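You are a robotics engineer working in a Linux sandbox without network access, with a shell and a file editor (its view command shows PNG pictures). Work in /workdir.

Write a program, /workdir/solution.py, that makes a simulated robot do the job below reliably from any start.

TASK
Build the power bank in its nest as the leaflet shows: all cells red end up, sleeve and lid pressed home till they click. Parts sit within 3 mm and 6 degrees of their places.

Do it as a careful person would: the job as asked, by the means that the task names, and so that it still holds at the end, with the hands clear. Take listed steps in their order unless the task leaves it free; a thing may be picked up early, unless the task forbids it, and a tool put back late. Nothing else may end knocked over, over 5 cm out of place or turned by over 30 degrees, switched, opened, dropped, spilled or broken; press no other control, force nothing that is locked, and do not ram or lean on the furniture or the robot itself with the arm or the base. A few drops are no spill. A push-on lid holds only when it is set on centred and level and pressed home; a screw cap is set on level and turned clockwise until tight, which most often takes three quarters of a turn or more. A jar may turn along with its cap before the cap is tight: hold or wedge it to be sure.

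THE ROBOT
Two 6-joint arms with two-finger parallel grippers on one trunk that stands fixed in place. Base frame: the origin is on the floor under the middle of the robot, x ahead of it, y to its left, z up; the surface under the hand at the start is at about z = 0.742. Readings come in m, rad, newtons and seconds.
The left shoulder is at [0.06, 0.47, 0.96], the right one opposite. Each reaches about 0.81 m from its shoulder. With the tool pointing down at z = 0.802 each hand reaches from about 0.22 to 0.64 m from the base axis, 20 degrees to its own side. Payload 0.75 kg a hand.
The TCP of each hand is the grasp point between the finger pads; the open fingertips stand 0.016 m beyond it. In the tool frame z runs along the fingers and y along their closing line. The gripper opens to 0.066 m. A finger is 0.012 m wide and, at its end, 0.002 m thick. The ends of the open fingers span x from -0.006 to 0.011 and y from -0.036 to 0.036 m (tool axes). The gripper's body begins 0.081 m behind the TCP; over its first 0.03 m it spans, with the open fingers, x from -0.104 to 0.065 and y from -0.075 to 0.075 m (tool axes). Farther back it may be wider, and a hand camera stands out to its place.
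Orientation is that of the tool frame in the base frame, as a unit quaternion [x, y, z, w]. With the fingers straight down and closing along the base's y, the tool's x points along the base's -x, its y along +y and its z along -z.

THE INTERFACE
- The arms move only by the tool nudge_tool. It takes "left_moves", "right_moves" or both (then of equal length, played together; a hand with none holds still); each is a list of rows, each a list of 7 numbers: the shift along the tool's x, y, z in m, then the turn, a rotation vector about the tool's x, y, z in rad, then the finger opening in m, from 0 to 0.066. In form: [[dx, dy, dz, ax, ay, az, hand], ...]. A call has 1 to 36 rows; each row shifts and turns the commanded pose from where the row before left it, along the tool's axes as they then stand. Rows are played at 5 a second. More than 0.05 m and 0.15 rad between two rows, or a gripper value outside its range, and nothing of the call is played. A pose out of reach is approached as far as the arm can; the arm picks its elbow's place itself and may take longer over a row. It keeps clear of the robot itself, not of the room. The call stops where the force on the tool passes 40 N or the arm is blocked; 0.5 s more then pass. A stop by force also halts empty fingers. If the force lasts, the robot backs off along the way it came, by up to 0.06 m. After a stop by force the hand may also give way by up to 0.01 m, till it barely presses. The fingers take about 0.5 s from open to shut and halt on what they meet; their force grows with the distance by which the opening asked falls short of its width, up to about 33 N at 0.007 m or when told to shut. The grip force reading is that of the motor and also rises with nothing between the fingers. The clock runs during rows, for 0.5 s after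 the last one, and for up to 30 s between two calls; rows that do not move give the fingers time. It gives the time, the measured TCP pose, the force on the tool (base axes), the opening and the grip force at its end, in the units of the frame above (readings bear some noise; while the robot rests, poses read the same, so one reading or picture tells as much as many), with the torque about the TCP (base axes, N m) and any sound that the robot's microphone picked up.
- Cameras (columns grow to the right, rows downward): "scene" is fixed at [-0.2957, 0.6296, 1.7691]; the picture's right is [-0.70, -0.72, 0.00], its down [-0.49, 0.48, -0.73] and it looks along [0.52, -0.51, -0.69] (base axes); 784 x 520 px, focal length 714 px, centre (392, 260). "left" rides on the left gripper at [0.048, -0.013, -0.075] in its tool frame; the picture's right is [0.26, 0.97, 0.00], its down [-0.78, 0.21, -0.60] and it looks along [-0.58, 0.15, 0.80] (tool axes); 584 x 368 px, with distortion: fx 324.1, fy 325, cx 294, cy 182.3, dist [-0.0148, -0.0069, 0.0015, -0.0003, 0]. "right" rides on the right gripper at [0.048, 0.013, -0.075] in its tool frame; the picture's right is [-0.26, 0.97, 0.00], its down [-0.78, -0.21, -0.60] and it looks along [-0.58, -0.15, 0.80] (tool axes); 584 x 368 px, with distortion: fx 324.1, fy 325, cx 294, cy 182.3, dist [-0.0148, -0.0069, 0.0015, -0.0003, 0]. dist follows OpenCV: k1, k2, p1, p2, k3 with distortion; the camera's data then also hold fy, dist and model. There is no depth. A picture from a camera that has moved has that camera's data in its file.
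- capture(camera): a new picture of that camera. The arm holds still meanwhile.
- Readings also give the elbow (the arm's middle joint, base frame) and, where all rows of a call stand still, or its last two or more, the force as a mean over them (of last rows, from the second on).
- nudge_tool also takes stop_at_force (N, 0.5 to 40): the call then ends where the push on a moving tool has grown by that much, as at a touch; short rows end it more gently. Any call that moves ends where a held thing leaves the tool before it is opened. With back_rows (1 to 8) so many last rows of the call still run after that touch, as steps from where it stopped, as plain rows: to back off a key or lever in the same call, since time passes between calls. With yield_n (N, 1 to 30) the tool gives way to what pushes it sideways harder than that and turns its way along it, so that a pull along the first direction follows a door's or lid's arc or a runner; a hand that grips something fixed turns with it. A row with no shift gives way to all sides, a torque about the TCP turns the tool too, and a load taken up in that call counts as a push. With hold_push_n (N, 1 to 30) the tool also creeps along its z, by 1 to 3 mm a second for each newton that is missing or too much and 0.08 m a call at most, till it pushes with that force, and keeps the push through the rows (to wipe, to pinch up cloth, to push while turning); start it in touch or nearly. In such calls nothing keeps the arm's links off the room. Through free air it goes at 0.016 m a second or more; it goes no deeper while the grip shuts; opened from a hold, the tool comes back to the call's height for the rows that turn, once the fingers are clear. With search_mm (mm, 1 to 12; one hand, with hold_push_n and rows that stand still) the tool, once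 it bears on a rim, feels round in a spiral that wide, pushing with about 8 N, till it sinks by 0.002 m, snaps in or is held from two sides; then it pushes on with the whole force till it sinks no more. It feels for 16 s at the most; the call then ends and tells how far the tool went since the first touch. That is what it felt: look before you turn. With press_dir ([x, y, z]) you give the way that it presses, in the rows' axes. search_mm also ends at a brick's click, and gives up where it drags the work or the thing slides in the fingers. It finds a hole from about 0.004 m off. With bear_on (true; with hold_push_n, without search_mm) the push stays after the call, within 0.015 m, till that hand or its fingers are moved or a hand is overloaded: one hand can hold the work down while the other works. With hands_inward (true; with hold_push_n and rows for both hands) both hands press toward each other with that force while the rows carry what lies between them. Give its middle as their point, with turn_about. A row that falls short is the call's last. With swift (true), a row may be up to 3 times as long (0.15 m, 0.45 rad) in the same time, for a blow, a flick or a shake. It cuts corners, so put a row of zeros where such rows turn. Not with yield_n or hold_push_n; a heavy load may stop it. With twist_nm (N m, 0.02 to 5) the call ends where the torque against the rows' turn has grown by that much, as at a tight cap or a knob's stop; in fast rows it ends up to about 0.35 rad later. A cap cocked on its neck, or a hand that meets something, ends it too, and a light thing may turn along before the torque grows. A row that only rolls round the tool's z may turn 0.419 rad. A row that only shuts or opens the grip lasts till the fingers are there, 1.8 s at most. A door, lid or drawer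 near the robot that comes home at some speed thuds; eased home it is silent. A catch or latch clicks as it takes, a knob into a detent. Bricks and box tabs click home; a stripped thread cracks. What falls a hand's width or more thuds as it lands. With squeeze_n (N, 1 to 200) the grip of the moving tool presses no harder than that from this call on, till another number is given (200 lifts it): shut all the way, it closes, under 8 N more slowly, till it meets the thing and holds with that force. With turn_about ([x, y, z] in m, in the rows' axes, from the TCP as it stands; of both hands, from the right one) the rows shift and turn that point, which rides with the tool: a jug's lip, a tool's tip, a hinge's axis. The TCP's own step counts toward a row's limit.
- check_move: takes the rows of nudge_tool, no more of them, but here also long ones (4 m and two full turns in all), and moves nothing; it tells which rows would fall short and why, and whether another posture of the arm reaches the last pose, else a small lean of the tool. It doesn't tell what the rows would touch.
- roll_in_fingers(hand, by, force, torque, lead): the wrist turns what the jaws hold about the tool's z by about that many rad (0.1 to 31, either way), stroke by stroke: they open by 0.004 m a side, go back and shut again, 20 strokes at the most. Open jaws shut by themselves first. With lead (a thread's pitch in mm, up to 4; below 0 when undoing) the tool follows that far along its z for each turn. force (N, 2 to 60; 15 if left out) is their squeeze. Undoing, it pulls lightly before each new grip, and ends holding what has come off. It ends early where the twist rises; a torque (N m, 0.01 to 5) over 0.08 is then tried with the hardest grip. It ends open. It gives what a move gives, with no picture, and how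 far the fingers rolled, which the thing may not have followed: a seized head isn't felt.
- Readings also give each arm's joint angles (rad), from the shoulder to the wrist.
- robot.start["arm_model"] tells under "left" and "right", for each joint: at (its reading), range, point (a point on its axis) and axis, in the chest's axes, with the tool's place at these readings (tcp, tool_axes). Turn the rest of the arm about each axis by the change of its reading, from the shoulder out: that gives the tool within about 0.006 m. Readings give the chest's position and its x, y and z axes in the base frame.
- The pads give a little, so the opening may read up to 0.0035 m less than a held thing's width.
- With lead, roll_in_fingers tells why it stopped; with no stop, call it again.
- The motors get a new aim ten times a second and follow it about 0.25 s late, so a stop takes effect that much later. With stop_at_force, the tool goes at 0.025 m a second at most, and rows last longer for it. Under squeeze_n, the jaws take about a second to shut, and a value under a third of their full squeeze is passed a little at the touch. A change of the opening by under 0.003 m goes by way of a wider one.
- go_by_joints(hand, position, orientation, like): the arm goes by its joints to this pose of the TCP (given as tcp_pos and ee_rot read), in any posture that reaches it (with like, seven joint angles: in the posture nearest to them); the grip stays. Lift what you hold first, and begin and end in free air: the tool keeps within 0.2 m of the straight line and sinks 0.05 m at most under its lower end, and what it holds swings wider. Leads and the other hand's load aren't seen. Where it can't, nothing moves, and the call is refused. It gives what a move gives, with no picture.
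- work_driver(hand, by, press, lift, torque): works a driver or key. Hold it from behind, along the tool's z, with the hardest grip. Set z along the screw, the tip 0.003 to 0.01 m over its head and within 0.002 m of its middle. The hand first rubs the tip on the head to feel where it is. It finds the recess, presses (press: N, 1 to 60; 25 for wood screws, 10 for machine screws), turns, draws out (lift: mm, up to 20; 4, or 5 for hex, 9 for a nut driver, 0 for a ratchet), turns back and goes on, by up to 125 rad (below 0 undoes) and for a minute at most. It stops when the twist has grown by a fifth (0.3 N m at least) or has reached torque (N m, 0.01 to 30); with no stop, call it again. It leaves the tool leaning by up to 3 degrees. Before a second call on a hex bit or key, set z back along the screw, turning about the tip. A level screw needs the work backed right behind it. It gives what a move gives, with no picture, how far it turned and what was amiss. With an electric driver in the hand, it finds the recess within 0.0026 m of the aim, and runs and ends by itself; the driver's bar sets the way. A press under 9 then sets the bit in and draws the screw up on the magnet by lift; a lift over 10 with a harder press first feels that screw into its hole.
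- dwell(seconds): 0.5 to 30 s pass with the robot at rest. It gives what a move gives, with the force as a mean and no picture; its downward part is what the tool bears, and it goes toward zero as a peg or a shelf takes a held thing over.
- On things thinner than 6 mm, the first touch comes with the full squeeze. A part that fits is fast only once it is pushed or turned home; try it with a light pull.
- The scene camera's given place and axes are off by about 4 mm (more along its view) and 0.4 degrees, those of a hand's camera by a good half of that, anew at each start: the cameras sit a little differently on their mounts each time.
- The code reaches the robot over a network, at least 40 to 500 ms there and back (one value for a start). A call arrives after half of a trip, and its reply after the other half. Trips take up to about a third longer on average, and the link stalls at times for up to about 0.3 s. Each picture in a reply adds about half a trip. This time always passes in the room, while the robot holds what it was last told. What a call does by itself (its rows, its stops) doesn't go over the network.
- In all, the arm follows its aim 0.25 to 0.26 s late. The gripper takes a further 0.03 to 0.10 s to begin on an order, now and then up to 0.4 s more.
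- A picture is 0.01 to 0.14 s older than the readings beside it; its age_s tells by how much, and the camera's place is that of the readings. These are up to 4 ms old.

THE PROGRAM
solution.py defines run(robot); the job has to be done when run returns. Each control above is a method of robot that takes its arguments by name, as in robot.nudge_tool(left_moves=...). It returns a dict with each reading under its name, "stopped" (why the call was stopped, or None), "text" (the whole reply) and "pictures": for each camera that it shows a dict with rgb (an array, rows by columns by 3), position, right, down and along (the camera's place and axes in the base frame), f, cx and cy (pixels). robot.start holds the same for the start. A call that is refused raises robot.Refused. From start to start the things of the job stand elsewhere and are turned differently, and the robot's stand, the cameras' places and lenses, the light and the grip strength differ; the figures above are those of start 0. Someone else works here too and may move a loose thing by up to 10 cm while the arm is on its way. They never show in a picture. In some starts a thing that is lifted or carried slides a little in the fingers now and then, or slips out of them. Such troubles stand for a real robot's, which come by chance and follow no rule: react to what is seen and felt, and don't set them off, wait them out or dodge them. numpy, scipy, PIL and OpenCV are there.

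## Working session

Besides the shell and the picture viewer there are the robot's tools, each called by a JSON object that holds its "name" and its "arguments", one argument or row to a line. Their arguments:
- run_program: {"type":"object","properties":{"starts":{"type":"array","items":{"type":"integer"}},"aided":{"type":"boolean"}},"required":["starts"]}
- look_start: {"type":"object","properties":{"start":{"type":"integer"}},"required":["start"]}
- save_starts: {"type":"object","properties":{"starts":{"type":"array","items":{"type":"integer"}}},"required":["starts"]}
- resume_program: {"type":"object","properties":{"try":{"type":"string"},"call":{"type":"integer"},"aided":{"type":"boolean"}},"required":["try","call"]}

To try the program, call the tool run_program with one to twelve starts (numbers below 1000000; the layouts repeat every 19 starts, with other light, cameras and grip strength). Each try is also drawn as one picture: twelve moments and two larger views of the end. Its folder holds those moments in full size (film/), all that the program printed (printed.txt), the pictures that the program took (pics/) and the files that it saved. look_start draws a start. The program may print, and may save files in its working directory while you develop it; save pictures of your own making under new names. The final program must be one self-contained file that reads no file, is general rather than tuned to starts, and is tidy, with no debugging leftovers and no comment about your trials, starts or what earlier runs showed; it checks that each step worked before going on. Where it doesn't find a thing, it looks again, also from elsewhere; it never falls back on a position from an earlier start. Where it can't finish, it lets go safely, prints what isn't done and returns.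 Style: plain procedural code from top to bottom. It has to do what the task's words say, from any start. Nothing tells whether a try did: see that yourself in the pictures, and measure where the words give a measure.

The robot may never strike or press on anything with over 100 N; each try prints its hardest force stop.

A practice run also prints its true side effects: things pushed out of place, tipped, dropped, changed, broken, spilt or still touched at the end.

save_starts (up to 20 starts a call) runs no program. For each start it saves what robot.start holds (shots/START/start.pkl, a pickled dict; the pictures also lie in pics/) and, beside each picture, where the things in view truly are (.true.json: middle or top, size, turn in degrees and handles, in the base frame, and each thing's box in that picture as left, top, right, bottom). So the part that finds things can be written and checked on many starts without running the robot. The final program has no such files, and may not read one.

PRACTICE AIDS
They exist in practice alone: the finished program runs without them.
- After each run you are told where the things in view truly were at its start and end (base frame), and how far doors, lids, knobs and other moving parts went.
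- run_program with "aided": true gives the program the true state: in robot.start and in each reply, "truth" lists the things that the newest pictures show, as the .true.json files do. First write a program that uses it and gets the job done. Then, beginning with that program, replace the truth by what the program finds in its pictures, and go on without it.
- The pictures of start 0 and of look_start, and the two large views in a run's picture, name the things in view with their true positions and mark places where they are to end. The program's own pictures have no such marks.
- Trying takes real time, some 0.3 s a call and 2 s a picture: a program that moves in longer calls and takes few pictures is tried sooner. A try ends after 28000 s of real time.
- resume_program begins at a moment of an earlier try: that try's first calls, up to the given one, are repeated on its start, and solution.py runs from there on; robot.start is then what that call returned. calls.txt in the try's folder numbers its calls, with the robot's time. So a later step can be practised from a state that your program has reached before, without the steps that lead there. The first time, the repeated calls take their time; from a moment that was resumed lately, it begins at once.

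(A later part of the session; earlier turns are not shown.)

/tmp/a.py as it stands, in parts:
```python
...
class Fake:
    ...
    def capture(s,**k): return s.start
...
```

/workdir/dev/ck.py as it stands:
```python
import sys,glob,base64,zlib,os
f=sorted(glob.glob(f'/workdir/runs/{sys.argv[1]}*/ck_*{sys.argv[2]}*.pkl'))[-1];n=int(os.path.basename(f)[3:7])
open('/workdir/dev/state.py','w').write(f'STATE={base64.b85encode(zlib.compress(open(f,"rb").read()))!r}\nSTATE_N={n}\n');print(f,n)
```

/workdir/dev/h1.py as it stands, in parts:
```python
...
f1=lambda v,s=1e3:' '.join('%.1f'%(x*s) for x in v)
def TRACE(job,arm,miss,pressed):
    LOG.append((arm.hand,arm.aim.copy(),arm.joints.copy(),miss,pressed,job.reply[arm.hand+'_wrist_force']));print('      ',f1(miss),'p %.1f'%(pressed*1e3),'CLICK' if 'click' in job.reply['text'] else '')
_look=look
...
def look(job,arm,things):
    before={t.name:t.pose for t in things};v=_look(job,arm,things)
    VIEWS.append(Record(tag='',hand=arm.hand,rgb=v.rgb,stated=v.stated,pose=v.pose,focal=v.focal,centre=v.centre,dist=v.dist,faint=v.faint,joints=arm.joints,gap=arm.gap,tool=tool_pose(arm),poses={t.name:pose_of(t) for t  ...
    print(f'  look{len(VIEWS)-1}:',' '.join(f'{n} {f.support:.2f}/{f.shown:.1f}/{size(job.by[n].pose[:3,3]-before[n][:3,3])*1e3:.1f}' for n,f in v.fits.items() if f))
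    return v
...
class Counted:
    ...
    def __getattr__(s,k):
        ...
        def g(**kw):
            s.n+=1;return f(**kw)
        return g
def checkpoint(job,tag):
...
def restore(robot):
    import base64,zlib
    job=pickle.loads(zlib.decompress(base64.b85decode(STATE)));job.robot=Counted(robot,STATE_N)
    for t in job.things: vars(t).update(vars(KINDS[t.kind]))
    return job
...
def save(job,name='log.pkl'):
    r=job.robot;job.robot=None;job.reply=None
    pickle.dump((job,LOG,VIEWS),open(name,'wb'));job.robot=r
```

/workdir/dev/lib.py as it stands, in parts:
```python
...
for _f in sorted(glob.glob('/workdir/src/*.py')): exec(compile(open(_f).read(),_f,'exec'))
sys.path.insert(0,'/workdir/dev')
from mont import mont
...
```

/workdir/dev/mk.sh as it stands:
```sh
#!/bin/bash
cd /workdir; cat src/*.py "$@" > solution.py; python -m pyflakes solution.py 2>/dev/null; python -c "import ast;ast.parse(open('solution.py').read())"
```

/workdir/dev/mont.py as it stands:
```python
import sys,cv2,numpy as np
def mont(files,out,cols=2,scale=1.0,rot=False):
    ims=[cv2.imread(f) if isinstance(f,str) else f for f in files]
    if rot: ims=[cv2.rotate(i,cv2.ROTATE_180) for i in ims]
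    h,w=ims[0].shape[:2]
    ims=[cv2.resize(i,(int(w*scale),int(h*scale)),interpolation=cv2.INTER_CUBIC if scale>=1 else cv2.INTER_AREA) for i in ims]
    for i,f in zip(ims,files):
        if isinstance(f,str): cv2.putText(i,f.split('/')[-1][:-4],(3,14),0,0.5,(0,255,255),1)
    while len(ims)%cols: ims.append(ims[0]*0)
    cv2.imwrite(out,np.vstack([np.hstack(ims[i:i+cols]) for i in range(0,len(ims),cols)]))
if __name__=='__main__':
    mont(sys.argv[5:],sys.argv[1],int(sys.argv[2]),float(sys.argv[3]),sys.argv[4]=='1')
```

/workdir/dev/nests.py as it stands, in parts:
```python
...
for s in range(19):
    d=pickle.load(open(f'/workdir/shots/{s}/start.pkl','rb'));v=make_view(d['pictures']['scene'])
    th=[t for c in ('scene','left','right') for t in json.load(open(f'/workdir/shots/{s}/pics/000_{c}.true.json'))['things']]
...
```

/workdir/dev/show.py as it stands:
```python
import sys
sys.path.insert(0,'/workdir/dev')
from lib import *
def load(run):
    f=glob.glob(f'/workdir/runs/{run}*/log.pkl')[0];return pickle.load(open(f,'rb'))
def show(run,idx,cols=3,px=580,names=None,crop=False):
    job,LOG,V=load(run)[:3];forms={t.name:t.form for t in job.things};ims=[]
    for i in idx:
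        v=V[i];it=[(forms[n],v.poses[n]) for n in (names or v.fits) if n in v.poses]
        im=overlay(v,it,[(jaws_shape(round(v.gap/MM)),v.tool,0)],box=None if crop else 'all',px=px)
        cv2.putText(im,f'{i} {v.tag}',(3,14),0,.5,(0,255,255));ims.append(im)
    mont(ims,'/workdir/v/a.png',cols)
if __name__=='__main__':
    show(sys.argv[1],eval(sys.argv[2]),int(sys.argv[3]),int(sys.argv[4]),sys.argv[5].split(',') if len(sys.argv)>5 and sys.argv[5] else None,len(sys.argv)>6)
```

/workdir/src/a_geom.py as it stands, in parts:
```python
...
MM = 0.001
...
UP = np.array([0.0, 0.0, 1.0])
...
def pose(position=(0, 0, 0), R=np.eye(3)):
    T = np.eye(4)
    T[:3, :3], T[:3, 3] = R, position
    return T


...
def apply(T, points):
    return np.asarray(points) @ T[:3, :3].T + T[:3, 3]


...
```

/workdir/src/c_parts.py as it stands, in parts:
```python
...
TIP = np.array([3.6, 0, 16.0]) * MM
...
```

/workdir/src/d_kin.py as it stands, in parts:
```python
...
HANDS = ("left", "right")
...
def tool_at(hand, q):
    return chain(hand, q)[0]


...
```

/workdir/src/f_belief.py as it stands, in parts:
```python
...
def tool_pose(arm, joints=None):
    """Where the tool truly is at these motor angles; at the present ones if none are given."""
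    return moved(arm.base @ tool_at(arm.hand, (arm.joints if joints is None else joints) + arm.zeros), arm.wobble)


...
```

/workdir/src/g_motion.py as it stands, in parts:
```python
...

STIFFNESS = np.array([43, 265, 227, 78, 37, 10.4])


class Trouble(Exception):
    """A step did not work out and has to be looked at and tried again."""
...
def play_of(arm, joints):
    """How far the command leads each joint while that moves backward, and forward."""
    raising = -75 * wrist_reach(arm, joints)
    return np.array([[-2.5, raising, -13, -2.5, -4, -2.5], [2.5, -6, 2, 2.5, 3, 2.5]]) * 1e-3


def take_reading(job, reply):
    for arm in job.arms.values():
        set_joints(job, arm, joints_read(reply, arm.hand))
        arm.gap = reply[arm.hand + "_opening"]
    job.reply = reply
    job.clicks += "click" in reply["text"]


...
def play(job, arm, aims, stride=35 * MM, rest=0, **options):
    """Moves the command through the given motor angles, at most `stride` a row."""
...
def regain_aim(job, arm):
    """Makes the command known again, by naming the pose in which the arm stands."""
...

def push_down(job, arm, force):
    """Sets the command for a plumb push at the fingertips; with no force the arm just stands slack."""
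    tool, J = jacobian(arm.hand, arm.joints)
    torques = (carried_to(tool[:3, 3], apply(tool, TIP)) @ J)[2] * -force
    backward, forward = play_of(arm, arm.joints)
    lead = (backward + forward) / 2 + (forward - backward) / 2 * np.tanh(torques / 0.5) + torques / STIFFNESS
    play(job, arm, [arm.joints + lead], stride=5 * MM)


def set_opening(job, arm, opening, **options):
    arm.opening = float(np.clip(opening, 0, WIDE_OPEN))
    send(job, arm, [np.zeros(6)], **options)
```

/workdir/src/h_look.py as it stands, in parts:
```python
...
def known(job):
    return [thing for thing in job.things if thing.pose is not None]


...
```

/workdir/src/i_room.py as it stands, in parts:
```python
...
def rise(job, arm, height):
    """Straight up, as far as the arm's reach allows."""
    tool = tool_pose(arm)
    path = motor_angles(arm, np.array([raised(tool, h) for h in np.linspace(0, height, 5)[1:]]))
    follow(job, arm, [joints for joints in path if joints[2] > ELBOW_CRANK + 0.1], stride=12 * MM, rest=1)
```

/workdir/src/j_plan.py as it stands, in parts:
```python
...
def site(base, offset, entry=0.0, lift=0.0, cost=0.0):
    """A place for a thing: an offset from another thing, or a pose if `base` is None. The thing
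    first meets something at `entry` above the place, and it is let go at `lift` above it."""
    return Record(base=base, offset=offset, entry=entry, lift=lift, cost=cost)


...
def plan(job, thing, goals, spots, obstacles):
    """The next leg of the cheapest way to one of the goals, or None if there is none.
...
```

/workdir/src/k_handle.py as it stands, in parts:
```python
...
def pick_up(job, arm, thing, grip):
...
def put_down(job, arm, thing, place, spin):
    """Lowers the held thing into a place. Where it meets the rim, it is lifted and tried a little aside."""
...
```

{"name": "run_program", "arguments": {
  "starts": [0]
}}

```text
start 0: the program crashed; ended at 856 s after 533 calls; force stops 1, the hardest at 40 N; side effects: wb sleeve is still touched; picture: runs/018_start0/film.png
truly, at the start (base frame, m): bottom cap middle [0.288, -0.068, 0.749], turned 90.0 degrees; green contact board middle [0.411, -0.188, 0.756], turned -93.0 degrees; cell cage middle [0.322, 0.296, 0.782], turned 54.0 degrees; cell middle [0.483, 0.282, 0.772], turned -49.0 degrees; cell middle [0.415, 0.305, 0.779], turned -50.0 degrees; cell middle [0.415, 0.265, 0.779], turned -10.0 degrees; cell middle [0.415, 0.225, 0.779], turned 30.0 degrees; cell middle [0.299, 0.186, 0.774], turned -163.0 degrees; cell middle [0.315, 0.067, 0.774], turned 27.0 degrees; blue contact board middle [0.405, -0.287, 0.759], turned -93.0 degrees; red control board middle [0.4, -0.387, 0.76], turned -93.0 degrees; power button middle [0.339, 0.019, 0.748], turned 69.0 degrees; sleeve middle [0.298, -0.441, 0.781], turned -167.0 degrees; port lid middle [0.239, 0.064, 0.749], turned -74.0 degrees; leaflet middle [0.57, -0.005, 0.873], turned -91.0 degrees; cell stand middle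 [0.415, 0.245, 0.753], turned -90.0 degrees
truly, at the end (base frame, m): bottom cap middle [0.4, 0.0, 0.755], turned -90.0 degrees; cell cage middle [0.399, -0.001, 0.798], turned -90.0 degrees; cell middle [0.388, 0.021, 0.791], turned 11.0 degrees; cell middle [0.388, -0.023, 0.791], turned -33.0 degrees; cell middle [0.388, 0.0, 0.791], turned 76.0 degrees; blue contact board middle [0.4, -0.001, 0.827], turned 90.0 degrees; red control board middle [0.398, -0.001, 0.836], turned -90.0 degrees; power button middle [0.387, -0.002, 0.84], turned 29.0 degrees; sleeve middle [0.399, -0.001, 0.796], turned 90.0 degrees; port lid middle [0.239, 0.064, 0.749], turned -74.0 degrees; leaflet middle [0.57, -0.005, 0.873], turned -91.0 degrees; cell stand middle [0.413, 0.246, 0.753], turned -90.0 degrees; board rest middle [0.405, -0.287, 0.748], turned -93.0 degrees
.0 p -3.7 
       0.5 -0.9 -85.7 p -2.5 
       -0.6 -1.4 -85.2 p -0.5 
       -0.5 -0.1 -80.8 p -2.4 
       -0.1 0.3 -75.0 p -1.8 
       -0.6 -0.0 -70.5 p -0.5 
       -0.5 0.1 -65.8 p -0.7 
       -0.3 -0.1 -60.5 p -1.3 
       -0.4 -0.5 -55.8 p -0.7 
       0.2 0.1 -51.1 p -0.7 
       0.5 0.0 -46.1 p -1.0 
       0.5 -0.3 -40.2 p -1.9 
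       0.7 -0.1 -34.8 p -1.4 
       0.4 -0.8 -29.3 p -1.5 
       1.2 0.1 -23.6 p -1.7 
       0.2 -0.3 -19.1 p -0.6 
       0.2 0.3 -14.3 p -0.8 
       -0.1 -0.2 -9.8 p -0.5 
       -0.2 -0.3 -5.3 p -0.5 
       -0.3 -0.2 -2.1 p -0.6 
       -0.5 -0.5 -1.4 p 1.2 
       -0.8 -0.9 -0.3 p 2.6 
       -1.0 -1.7 0.0 p 3.7 
       -1.0 -1.9 0.0 p 4.0 
       -0.9 -1.9 0.0 p 4.0 
  at 0.9 1.9 -0.0 0.9 0.1 0.1 lift 0.0
  look99: sleeve 0.70/0.8/0.4 cage 0.92/0.1/0.1 blue 0.20/0.2/0.1 red 0.82/0.8/0.2 button 0.77/1.0/0.4
      push 5 399.9 1.9 811.0 [1.2, 1.6, 9.1] 
      push 10 399.0 0.9 810.7 [11.3, 13.2, 14.0] 
      push 15 398.7 0.7 810.6 [7.4, 10.5, 15.3] 
      push 20 398.6 0.5 810.5 [7.0, 11.4, 17.8] 
Traceback (most recent call last):
  File "solution.py", line 1393, in run
    if not any(t is B[n] for t in job.built): bring(job,B[n])
                                              ~~~~~^^^^^^^^^^
  File "solution.py", line 1375, in bring
    checkpoint(job,'press'+th.name);look(job,arm,[th,*job.built]);print('  click',press_home(job,arm));look(job,arm,[th,*job.built])
                                                                                  ~~~~~~~~~~^^^^^^^^^
  File "solution.py", line 1271, in press_home
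    push_down(job, arm, force)
    ~~~~~~~~~^^^^^^^^^^^^^^^^^
  File "solution.py", line 878, in push_down
    play(job, arm, [arm.joints + lead], stride=5 * MM)
    ~~~~^^^^^^^^^^^^^^^^^^^^^^^^^^^^^^^^^^^^^^^^^^^^^^
  File "solution.py", line 817, in play
    send(job, arm, rows + [np.zeros(6)] * rest, **options)
    ~~~~^^^^^^^^^^^^^^^^^^^^^^^^^^^^^^^^^^^^^^^^^^^^^^^^^^
  File "solution.py", line 804, in send
    raise Trouble(f"the {arm.hand} arm was stopped: {job.reply['stopped']}")
<run_path>.Trouble: the right arm was stopped: stopped in row 3 (right hand): the force on the tool passed its limit at 40 N (the readings are from after the stop); the commanded pose is now the measured one
```

```bash
cd /workdir; grep -E '^==|  at |placed|loose|held' runs/018_start0/printed.txt | awk '/^==/{printf "\n"} {printf "%s |", $0}' | sed 's/cost//; s/camup//; s/final True//; s/  */ /g' | cut -c1-260; echo; awk '/== button/,/== sleeve/' runs/018_start0/printed.txt | cut -c1-100 | tail -n 18; python dev/show.py 018 "[12,26,68,90,91,99]" 3 500 "" crop
```

```text
== cap right 3.4 tilt 8 True tip 0.0 0.0 3.2 lift 0.0 t 0.4 | held 0.8 0.0 -1.3 -1.5 0.7 -0.2 gap 0.0528 | at 0.4 1.1 -0.2 0.6 -1.0 -0.0 lift 0.0 | placed 0.2 0.3 -0.1 0.4 -0.3 -0.1 | loose 0.59 0.4 0.4 0.3 0.9 -1.4 -0.1 |
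== green right 4.5 tilt 12 True tip 0.0 0.0 -0.5 lift 0.011 t 0.6 | held 0.1 -0.0 -0.9 -1.1 0.6 0.0 gap 0.0445 | at -1.3 -2.0 11.6 0.0 0.5 0.2 lift 0.013000000000000001 | placed -0.1 -2.5 1.3 -1.1 0.2 -0.8 | loose 0.95 -0.0 -2.4 1.9 -6.1 0.2 -0.6 |
== cage left 2.5 tilt 12 True tip 0.0 0.0 19.0 lift 0.0 t 0.1 | held -0.9 0.1 -0.3 0.2 0.4 -0.6 gap 0.0447 | at -1.2 0.4 0.4 -1.8 0.1 0.0 lift 0.0 | placed 0.1 0.4 0.1 -0.2 1.4 0.0 | loose 0.93 0.0 0.5 0.0 -0.1 1.5 0.0 |
== cell0 left 3.5 tilt 9 True tip 0.3 -0.6 52.1 lift 0.01 t 0.4 | held 0.0 0.5 -1.8 -0.5 -0.1 0.3 gap 0.0169 | at -1.0 -0.3 9.8 0.5 0.3 0.0 lift 0.01 | placed -0.5 -0.3 -0.4 0.0 -0.3 0.0 | loose 0.81 0.1 -0.6 -1.6 -0.3 -1.1 0.0 |
== cell1 left 4.2 tilt 20 True tip 0.7 -1.2 52.2 lift 0.01 t 0.7 | held 1.1 -0.1 -0.9 0.5 0.0 -0.5 gap 0.0169 | at -0.8 0.2 9.3 0.4 0.4 -0.8 lift 0.01 | placed -0.5 0.5 -0.6 -0.1 -0.0 0.0 | loose 0.78 -0.5 0.5 -2.5 -0.0 -0.3 0.0 |
== cell2 left 4.5 tilt 9 True tip -0.2 -0.7 52.1 lift 0.01 t 0.9 | held 0.0 0.8 -0.5 -0.6 -0.5 -0.9 gap 0.017 | at -0.1 -0.4 9.2 0.1 0.5 -0.8 lift 0.01 | placed -0.1 0.0 -0.2 0.1 -0.2 -0.0 | loose 0.86 0.2 0.3 -0.9 0.5 -0.6 -0.0 |
== cell3 left 5.0 tilt 20 True tip 1.2 0.7 52.2 lift 0.01 t 1.1 | held -0.1 0.5 -0.8 -0.3 0.4 -0.3 gap 0.017 | at -0.8 -0.5 10.5 -0.5 0.5 -0.5 lift 0.01 | placed -0.2 -0.9 -0.6 -0.0 -0.1 0.0 | loose 0.82 -0.3 -1.0 -2.4 0.1 -0.2 0.0 |
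== cell4 left 5.5 tilt 10 True tip 0.2 -0.7 52.1 lift 0.018000000000000002 t 1.6 | held 0.1 0.3 -0.9 -0.0 -0.0 -0.2 gap 0.0169 | at 0.3 -0.4 18.3 0.2 0.4 -0.4 lift 0.018000000000000002 | placed -0.1 0.2 -0.4 -0.1 -0.2 0.0 | loose 0.81 0.2 0.3 -2.1 0.2 -0.6 0.0
== cell5 left 6.4 tilt 10 True tip -0.7 -0.2 52.1 lift 0.022 t 1.8 | held 0.1 0.1 -0.3 0.2 -0.1 -0.4 gap 0.0169 | at 0.1 -0.0 20.9 0.4 0.6 -0.2 lift 0.022 | placed 0.3 0.0 -0.5 -0.1 -0.4 0.0 | loose 0.88 1.0 -0.7 -2.4 -0.9 -1.2 0.0 |
== blue right 3.3 tilt 12 True tip 0.0 0.0 -2.0 lift 0.0 t 0.3 | held -0.2 -0.0 -0.8 -0.9 0.4 0.3 gap 0.0428 | at 0.3 0.5 -0.7 -0.1 0.0 -0.3 lift 0.0 | placed 0.6 -0.4 -0.2 -0.0 -0.2 -0.1 | loose 0.86 0.6 -0.4 -0.1 0.1 -0.9 -0.1 |
== red right 3.5 tilt 12 True tip 0.0 0.0 -1.5 lift 0.0 t 0.2 | held 1.0 -0.1 -0.7 0.1 0.2 0.2 gap 0.0428 | at -0.9 -0.5 -2.1 0.1 0.2 -0.2 lift 0.0 | placed -0.9 -1.0 -0.5 0.0 -0.1 0.2 | loose 0.87 -0.9 -1.0 -0.6 -0.1 -0.2 0.2 |
== button left 3.0 tilt 12 False tip -0.0 0.0 5.0 lift 0.0 t 1.0 | held -0.9 0.4 -1.0 0.4 0.7 -0.2 gap 0.0108 | at 0.8 -0.6 -0.6 0.8 1.1 -0.0 lift 0.0 | placed 0.3 -0.4 0.1 0.0 0.2 0.0 | loose 0.84 0.2 -0.4 0.2 0.2 0.8 0.0 |
== sleeve right 2.7 tilt 16 True tip 0.0 0.0 56.4 lift 0.0 t 0.3 | held -0.8 0.1 -2.1 -0.1 -0.5 -0.3 gap 0.053 | at 0.9 1.9 -0.0 0.9 0.1 0.1 lift 0.0 |

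  held -0.9 0.4 -1.0 0.4 0.7 -0.2 gap 0.0108
  look88: button 0.79/0.6/0.3 nest 0.86/0.1/0.0 red 0.90/0.7/0.1
  look89: button 0.72/0.6/0.2 nest 0.94/0.2/0.0 red 0.94/0.6/0.1
       2.3 -2.5 -18.6 p -1.7 
       2.2 -2.6 -10.6 p -5.2 
       1.3 -1.7 -8.4 p -6.0 
  look90: button 0.62/0.6/0.3 nest 0.92/0.2/0.0 red 0.93/0.5/0.1
       1.7 -2.6 -8.8 p -5.7 
       1.3 -1.9 -6.3 p -5.6 
       0.4 -1.4 -4.1 p -5.3 
       -0.4 -0.4 -0.8 p -6.1 
       -0.8 0.6 0.6 p -5.1 
  at 0.8 -0.6 -0.6 0.8 1.1 -0.0 lift 0.0
  look91: button 0.74/0.6/0.2 red 0.83/0.5/0.0
  look92: nest 0.88/0.1/0.0 red 0.89/0.8/0.1 button 0.84/1.0/0.5
  placed 0.3 -0.4 0.1 0.0 0.2 0.0
  loose 0.84 0.2 -0.4 0.2 0.2 0.8 0.0
== sleeve right cost 2.7 tilt 16 camup True tip 0.0 0.0 56.4 lift 0.0 final True t 0.3
```

View /workdir/v/a.png

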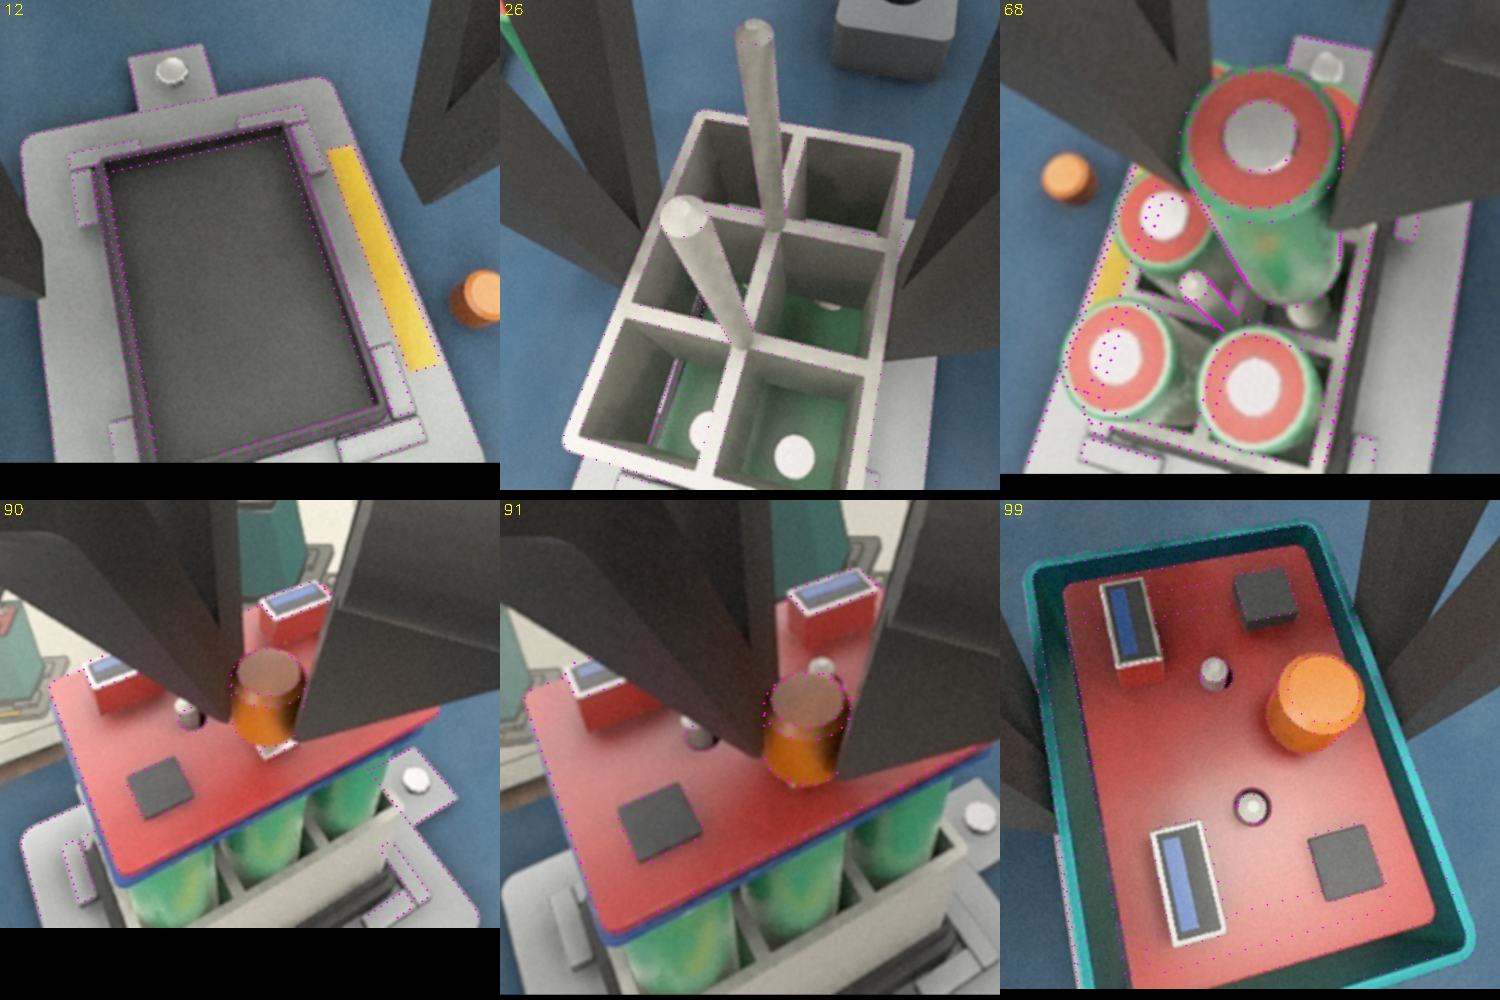

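```bash
cd /workdir; awk '/== green/,/== cage/' runs/018_start0/printed.txt | cut -c1-100 | tail -n 16 | head -13; tail -n 8 runs/018_start0/calls.txt; python dev/ck.py 018 presssleeve; cat > dev/e10.py <<'E'
def run(robot):
    job=restore(robot);B=job.by;arm=job.arms['right'];th=B['sleeve']
    try:
        for F in (8,12,16,20,24,28,30):
            d=(-UP@tool_at(arm.hand,arm.joints)[:3,:3]).tolist()
            r=job.robot.nudge_tool(right_moves=[[0,0,0,0,0,0,0]]*5,hold_push_n=F,press_dir=d);take_reading(job,r)
            print(F,f1(apply(tool_pose(arm),TIP)),r['right_wrist_force'],r['t'],r['stopped'],[l for l in r['text'].split('\n') if not l.startswith(('left_','right_','chest','t:'))])
            if job.clicks: break
        look(job,arm,[th,*job.built])
    finally: save(job)
E
dev/mk.sh dev/h1.py dev/state.py dev/e10.py
```

```text
       -0.7 -1.4 -1.2 p -0.1 
       0.1 -0.8 0.5 p -0.1 
  look15: green 0.87/0.9/0.5
  held 0.1 -0.0 -0.9 -1.1 0.6 0.0 gap 0.0445
  look16: green 0.81/0.9/0.4 nest 0.97/0.1/0.0 cap 0.81/0.1/0.2
  look17: green 0.84/0.9/0.2 nest 0.95/0.3/0.0 cap 0.42/0.2/0.0
       1.3 0.4 -20.9 p -0.9 
       1.3 0.6 -15.5 p -1.4 
       1.7 2.1 -11.4 p -3.1 
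  look18: green 0.88/0.9/0.0 nest 0.88/0.4/0.0 cap 0.50/0.3/0.1
       1.3 2.0 -11.6 p -2.9 
  at -1.3 -2.0 11.6 0.0 0.5 0.2 lift 0.013000000000000001
  look19: nest 0.95/0.6/0.0 cap 0.55/0.9/0.5 green 0.73/1.0/3.1
526 845.6 s nudge_tool
527 846.8 s nudge_tool
528 847.4 s capture
529 849.2 s nudge_tool
530 850.8 s nudge_tool
531 852.4 s nudge_tool
532 854.0 s nudge_tool
533 855.9 s nudge_tool
/workdir/runs/018_start0/ck_0527_presssleeve.pkl 527
```

{"name": "resume_program", "arguments": {
  "try": "018_start0",
  "call": 527
}}

```text
start 0: the program ran to its end; ended at 862 s after 8 calls; force stops 0; side effects: wb sleeve is still touched; picture: runs/019_start0/film.png
truly, at the start (base frame, m): bottom cap middle [0.288, -0.068, 0.749], turned 90.0 degrees; green contact board middle [0.411, -0.188, 0.756], turned -93.0 degrees; cell cage middle [0.322, 0.296, 0.782], turned 54.0 degrees; cell middle [0.483, 0.282, 0.772], turned -49.0 degrees; cell middle [0.415, 0.305, 0.779], turned -50.0 degrees; cell middle [0.415, 0.265, 0.779], turned -10.0 degrees; cell middle [0.415, 0.225, 0.779], turned 30.0 degrees; cell middle [0.299, 0.186, 0.774], turned -163.0 degrees; cell middle [0.315, 0.067, 0.774], turned 27.0 degrees; blue contact board middle [0.405, -0.287, 0.759], turned -93.0 degrees; red control board middle [0.4, -0.387, 0.76], turned -93.0 degrees; power button middle [0.339, 0.019, 0.748], turned 69.0 degrees; sleeve middle [0.298, -0.441, 0.781], turned -167.0 degrees; port lid middle [0.239, 0.064, 0.749], turned -74.0 degrees; leaflet middle [0.57, -0.005, 0.873], turned -91.0 degrees; cell stand middle [0.415, 0.245, 0.753], turned -90.0 degrees
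truly, at the end (base frame, m): bottom cap middle [0.401, 0.001, 0.755], turned -90.0 degrees; green contact board middle [0.401, 0.001, 0.757], turned 90.0 degrees; cell cage middle [0.401, 0.001, 0.797], turned -90.0 degrees; cell middle [0.412, -0.021, 0.791], turned 13.0 degrees; cell middle [0.412, 0.023, 0.79], turned 120.0 degrees; cell middle [0.39, -0.021, 0.791], turned -33.0 degrees; blue contact board middle [0.402, 0.002, 0.827], turned 90.0 degrees; red control board middle [0.401, 0.001, 0.836], turned -90.0 degrees; power button middle [0.389, 0.001, 0.84], turned 29.0 degrees; sleeve middle [0.401, 0.001, 0.795], turned 90.0 degrees; port lid middle [0.239, 0.064, 0.749], turned -74.0 degrees; leaflet middle [0.57, -0.005, 0.873], turned -91.0 degrees; cell stand middle [0.413, 0.246, 0.753], turned -90.0 degrees; board rest middle [0.405, -0.287, 0.748], turned -93.0 degrees
8 399.7 2.3 810.9 [6.0, 7.4, 11.6] 848.9 None ["right joints allow a turn about the tool's z of: [0.698, -5.236]"]
12 399.6 2.4 810.8 [5.7, 5.4, 15.1] 850.9 None ["right joints allow a turn about the tool's z of: [0.698, -5.236]"]
16 399.7 2.4 810.8 [2.7, 1.9, 17.9] 852.9 None ["right joints allow a turn about the tool's z of: [0.698, -5.236]"]
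20 400.0 2.7 810.6 [-1.0, -1.7, 22.5] 854.9 None ["right joints allow a turn about the tool's z of: [0.698, -5.236]"]
24 400.4 2.8 810.2 [-4.9, -6.6, 26.2] 856.9 None ["right joints allow a turn about the tool's z of: [0.698, -5.236]"]
28 400.9 3.2 809.9 [-4.7, -9.4, 29.8] 859.0 None ["right joints allow a turn about the tool's z of: [0.698, -5.236]"]
30 401.3 4.1 808.9 [-7.5, -10.8, 32.2] 861.1 None ["right joints allow a turn about the tool's z of: [0.698, -5.236]"]
  look0: sleeve 0.50/0.8/0.0 cage 0.98/0.1/0.1 red 0.81/0.8/0.2 button 0.78/1.0/0.4
```

```bash
cd /workdir; python dev/ck.py 018 _sleeve; python - <<'E'
s=open('dev/h1.py').read()
s=s.replace("            s.n+=1;return f(**kw)\n","""            s.n+=1;r=f(**kw)
            odd=[l for l in r['text'].split('\\n') if l.split(':')[0] not in r and 'joints allow' not in l and k!='capture']+[(a,r[a]) for a in r if not a.startswith(('left_','right_','chest')) and a not in('t','text','pictures') and r[a]]
            if odd: print('   #',s.n,k,odd)
            return r
""")
open('dev/h1.py','w').write(s)
E
cat > dev/e10.py <<'E'
def run(robot):
    job=restore(robot);B=job.by;th=B['sleeve']
    try:
        goals=[site(B['cap'],pose((0,0,.007)),.085,0)]
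        leg=plan(job,th,goals,[],known(job));arm=leg.arm;pick_up(job,arm,th,leg.grip);put_down(job,arm,th,leg.place,leg.spin)
        print(job.robot.capture(camera='scene')['text'])
        for F in (8,16,24,30):
            d=(-UP@tool_at(arm.hand,arm.joints)[:3,:3]).tolist()
            r=job.robot.nudge_tool(right_moves=[[0,0,0,0,0,0,0]]*5,hold_push_n=F,press_dir=d);take_reading(job,r)
            print(F,f1(apply(tool_pose(arm),TIP)),r['right_wrist_force'])
        print(r['text'])
        regain_aim(job,arm);rise(job,arm,.015);print(f1(apply(tool_pose(arm),TIP)),job.reply['right_wrist_force'])
        look(job,arm,[th,*job.built])
    finally: save(job)
E
dev/mk.sh dev/h1.py dev/state.py dev/e10.py
```

```text
/workdir/runs/018_start0/ck_0472_sleeve.pkl 472
```

{"name": "resume_program", "arguments": {
  "try": "018_start0",
  "call": 472
}}

```text
start 0: the program ran to its end; ended at 862 s after 65 calls; force stops 0; side effects: wb sleeve is still touched; picture: runs/020_start0/film.png
truly, at the start (base frame, m): bottom cap middle [0.288, -0.068, 0.749], turned 90.0 degrees; green contact board middle [0.411, -0.188, 0.756], turned -93.0 degrees; cell cage middle [0.322, 0.296, 0.782], turned 54.0 degrees; cell middle [0.483, 0.282, 0.772], turned -49.0 degrees; cell middle [0.415, 0.305, 0.779], turned -50.0 degrees; cell middle [0.415, 0.265, 0.779], turned -10.0 degrees; cell middle [0.415, 0.225, 0.779], turned 30.0 degrees; cell middle [0.299, 0.186, 0.774], turned -163.0 degrees; cell middle [0.315, 0.067, 0.774], turned 27.0 degrees; blue contact board middle [0.405, -0.287, 0.759], turned -93.0 degrees; red control board middle [0.4, -0.387, 0.76], turned -93.0 degrees; power button middle [0.339, 0.019, 0.748], turned 69.0 degrees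; sleeve middle [0.298, -0.441, 0.781], turned -167.0 degrees; port lid middle [0.239, 0.064, 0.749], turned -74.0 degrees; leaflet middle [0.57, -0.005, 0.873], turned -91.0 degrees; cell stand middle [0.415, 0.245, 0.753], turned -90.0 degrees
truly, at the end (base frame, m): bottom cap middle [0.397, -0.003, 0.76], turned -90.0 degrees; cell cage middle [0.398, -0.002, 0.803], turned -90.0 degrees; cell middle [0.387, 0.02, 0.796], turned 12.0 degrees; cell middle [0.387, -0.024, 0.797], turned -33.0 degrees; cell middle [0.387, -0.002, 0.797], turned 76.0 degrees; blue contact board middle [0.399, -0.002, 0.833], turned 90.0 degrees; red control board middle [0.398, -0.002, 0.841], turned -90.0 degrees; power button middle [0.387, -0.003, 0.846], turned 30.0 degrees; sleeve middle [0.398, -0.002, 0.801], turned 90.0 degrees; port lid middle [0.239, 0.064, 0.749], turned -74.0 degrees; leaflet middle [0.57, -0.005, 0.873], turned -91.0 degrees; cell stand middle [0.413, 0.246, 0.753], turned -90.0 degrees; board rest middle [0.405, -0.287, 0.748], turned -93.0 degrees
-0.5 
   # 523 nudge_tool [("right joints allow a turn about the tool's z of", [0.698, -5.236])]
       -0.2 -0.4 -3.0 p -0.4 
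   # 524 nudge_tool [("right joints allow a turn about the tool's z of", [0.698, -5.236])]
       -0.4 -0.0 -1.3 p 0.3 
   # 525 nudge_tool [("right joints allow a turn about the tool's z of", [0.698, -5.236])]
       -0.8 -0.8 -0.9 p 2.4 
   # 526 nudge_tool [("right joints allow a turn about the tool's z of", [0.698, -5.236]), ('heard', 'snap')]
       -0.4 -1.2 0.1 p 3.0 
   # 527 nudge_tool [("right joints allow a turn about the tool's z of", [0.698, -5.236])]
       -0.6 -1.7 0.2 p 3.9 
   # 528 nudge_tool [("right joints allow a turn about the tool's z of", [0.698, -5.236])]
       -0.4 -1.7 0.1 p 4.1 
   # 529 nudge_tool [("right joints allow a turn about the tool's z of", [0.698, -5.236])]
       -0.4 -1.7 0.1 p 4.0 
taken
   # 531 nudge_tool [("right joints allow a turn about the tool's z of", [0.698, -5.236])]
8 399.3 1.5 811.4 [5.2, 5.4, 12.0]
   # 532 nudge_tool [("right joints allow a turn about the tool's z of", [0.698, -5.236])]
16 399.7 1.9 811.2 [1.9, 1.7, 18.8]
   # 533 nudge_tool [("right joints allow a turn about the tool's z of", [0.698, -5.236])]
24 400.4 2.6 810.4 [-1.7, -4.1, 28.0]
   # 534 nudge_tool [("right joints allow a turn about the tool's z of", [0.698, -5.236])]
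30 401.1 3.3 809.5 [-5.9, -8.7, 32.7]
t: 857.3
left_tcp_pos: [0.2749, 0.4508, 1.0095]
left_ee_rot: [0.05, 0.996, -0.003, 0.069]
left_wrist_force: [0.4, -0.6, -0.6]
left_mean force: [0.36, -0.03, -0.03]
left_moment: [-0.02, 0.01, 0.04]
left_opening: 0.066
left_finger_force: 0.0
left_joint angles: [0.089, -0.56, 0.0, 2.26, 0.0, 1.306, -0.014]
left_elbow: [-0.049, 0.4799, 1.246]
right_tcp_pos: [0.4013, -0.0022, 0.8242]
right_ee_rot: [0.694, 0.698, 0.14, -0.109]
right_wrist_force: [-5.9, -8.7, 32.7]
right_mean force: [-5.88, -8.92, 30.44]
right_moment: [-0.36, 0.76, 0.26]
right_opening: 0.053
right_finger_force: 33.1
right_joint angles: [0.876, 0.749, 0.0, 1.264, 0.257, 0.843, 2.297]
right_elbow: [0.219, -0.2802, 1.1388]
right joints allow a turn about the tool's z of: [0.698, -5.236]
chest position: [-0.0005, -0.0003, 0.9599]
chest axes: [[1.0, 0.0, 0.0007], [0.0, 1.0, 0.0004], [-0.0007, -0.0004, 1.0]]
   # 536 nudge_tool [("right joints allow a turn about the tool's z of", [0.698, -5.236])]
397.4 -0.3 815.4 [1.1, 2.3, -12.6]
  look6: sleeve 0.53/0.8/0.0 nest 1.00/0.0/0.0 cage 0.19/0.1/0.0 blue 0.13/0.1/0.0 red 0.35/0.8/0.0 button 0.32/1.0/0.0
```

```bash
cd /workdir; python - <<'E'
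s=open('src/g_motion.py').read()
old=s[s.index("def push_down"):s.index("def set_opening")]
s=s.replace(old,'''def slacken(job, arm):
    """Takes the strain out of the command, so that the arm does not spring aside when it is freed."""
    play(job, arm, [arm.joints + play_of(arm, arm.joints).mean(axis=0)], stride=8 * MM)


''').replace('''STIFFNESS = np.array([43, 265, 227, 78, 37, 10.4])


''','').replace('''job.clicks += "click" in reply["text"]''','''job.clicks += any(sound in str(reply.get("heard")) for sound in ("snap", "click"))''')
open('src/g_motion.py','w').write(s)
s=open('dev/h1.py').read()
a=s.index("            odd=");b=s.index("            return r")
s=s[:a]+"            if r.get('heard'): print('   heard',r['heard'])\n"+s[b:]
s=s.replace(""",'CLICK' if 'click' in job.reply['text'] else '')""",")")
open('dev/h1.py','w').write(s)
E
cat > dev/col.py <<'E'
import sys
sys.path.insert(0,'/workdir/dev')
from lib import *
NAMES={'bottom cap':'cap','green contact board':'green','cell cage':'cage','cell':'cell','blue contact board':'blue','red control board':'red','power button':'button','sleeve':'sleeve','port lid':'lid','cell stand':'stand','leaflet':'leaflet'}
ims=[]
for s in range(19):
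    st=pickle.load(open(f'/workdir/shots/{s}/start.pkl','rb'))
    im=np.hstack([st['pictures'][h]['rgb'][::-1,::-1,::-1] for h in HANDS]);im=cv2.resize(im,None,fx=.42,fy=.42,interpolation=cv2.INTER_AREA);cv2.putText(im,str(s),(3,14),0,.5,(0,255,255));ims.append(im)
mont(ims,'/workdir/v/a.png',3)
E
python dev/col.py
```

```text
(no output)
```

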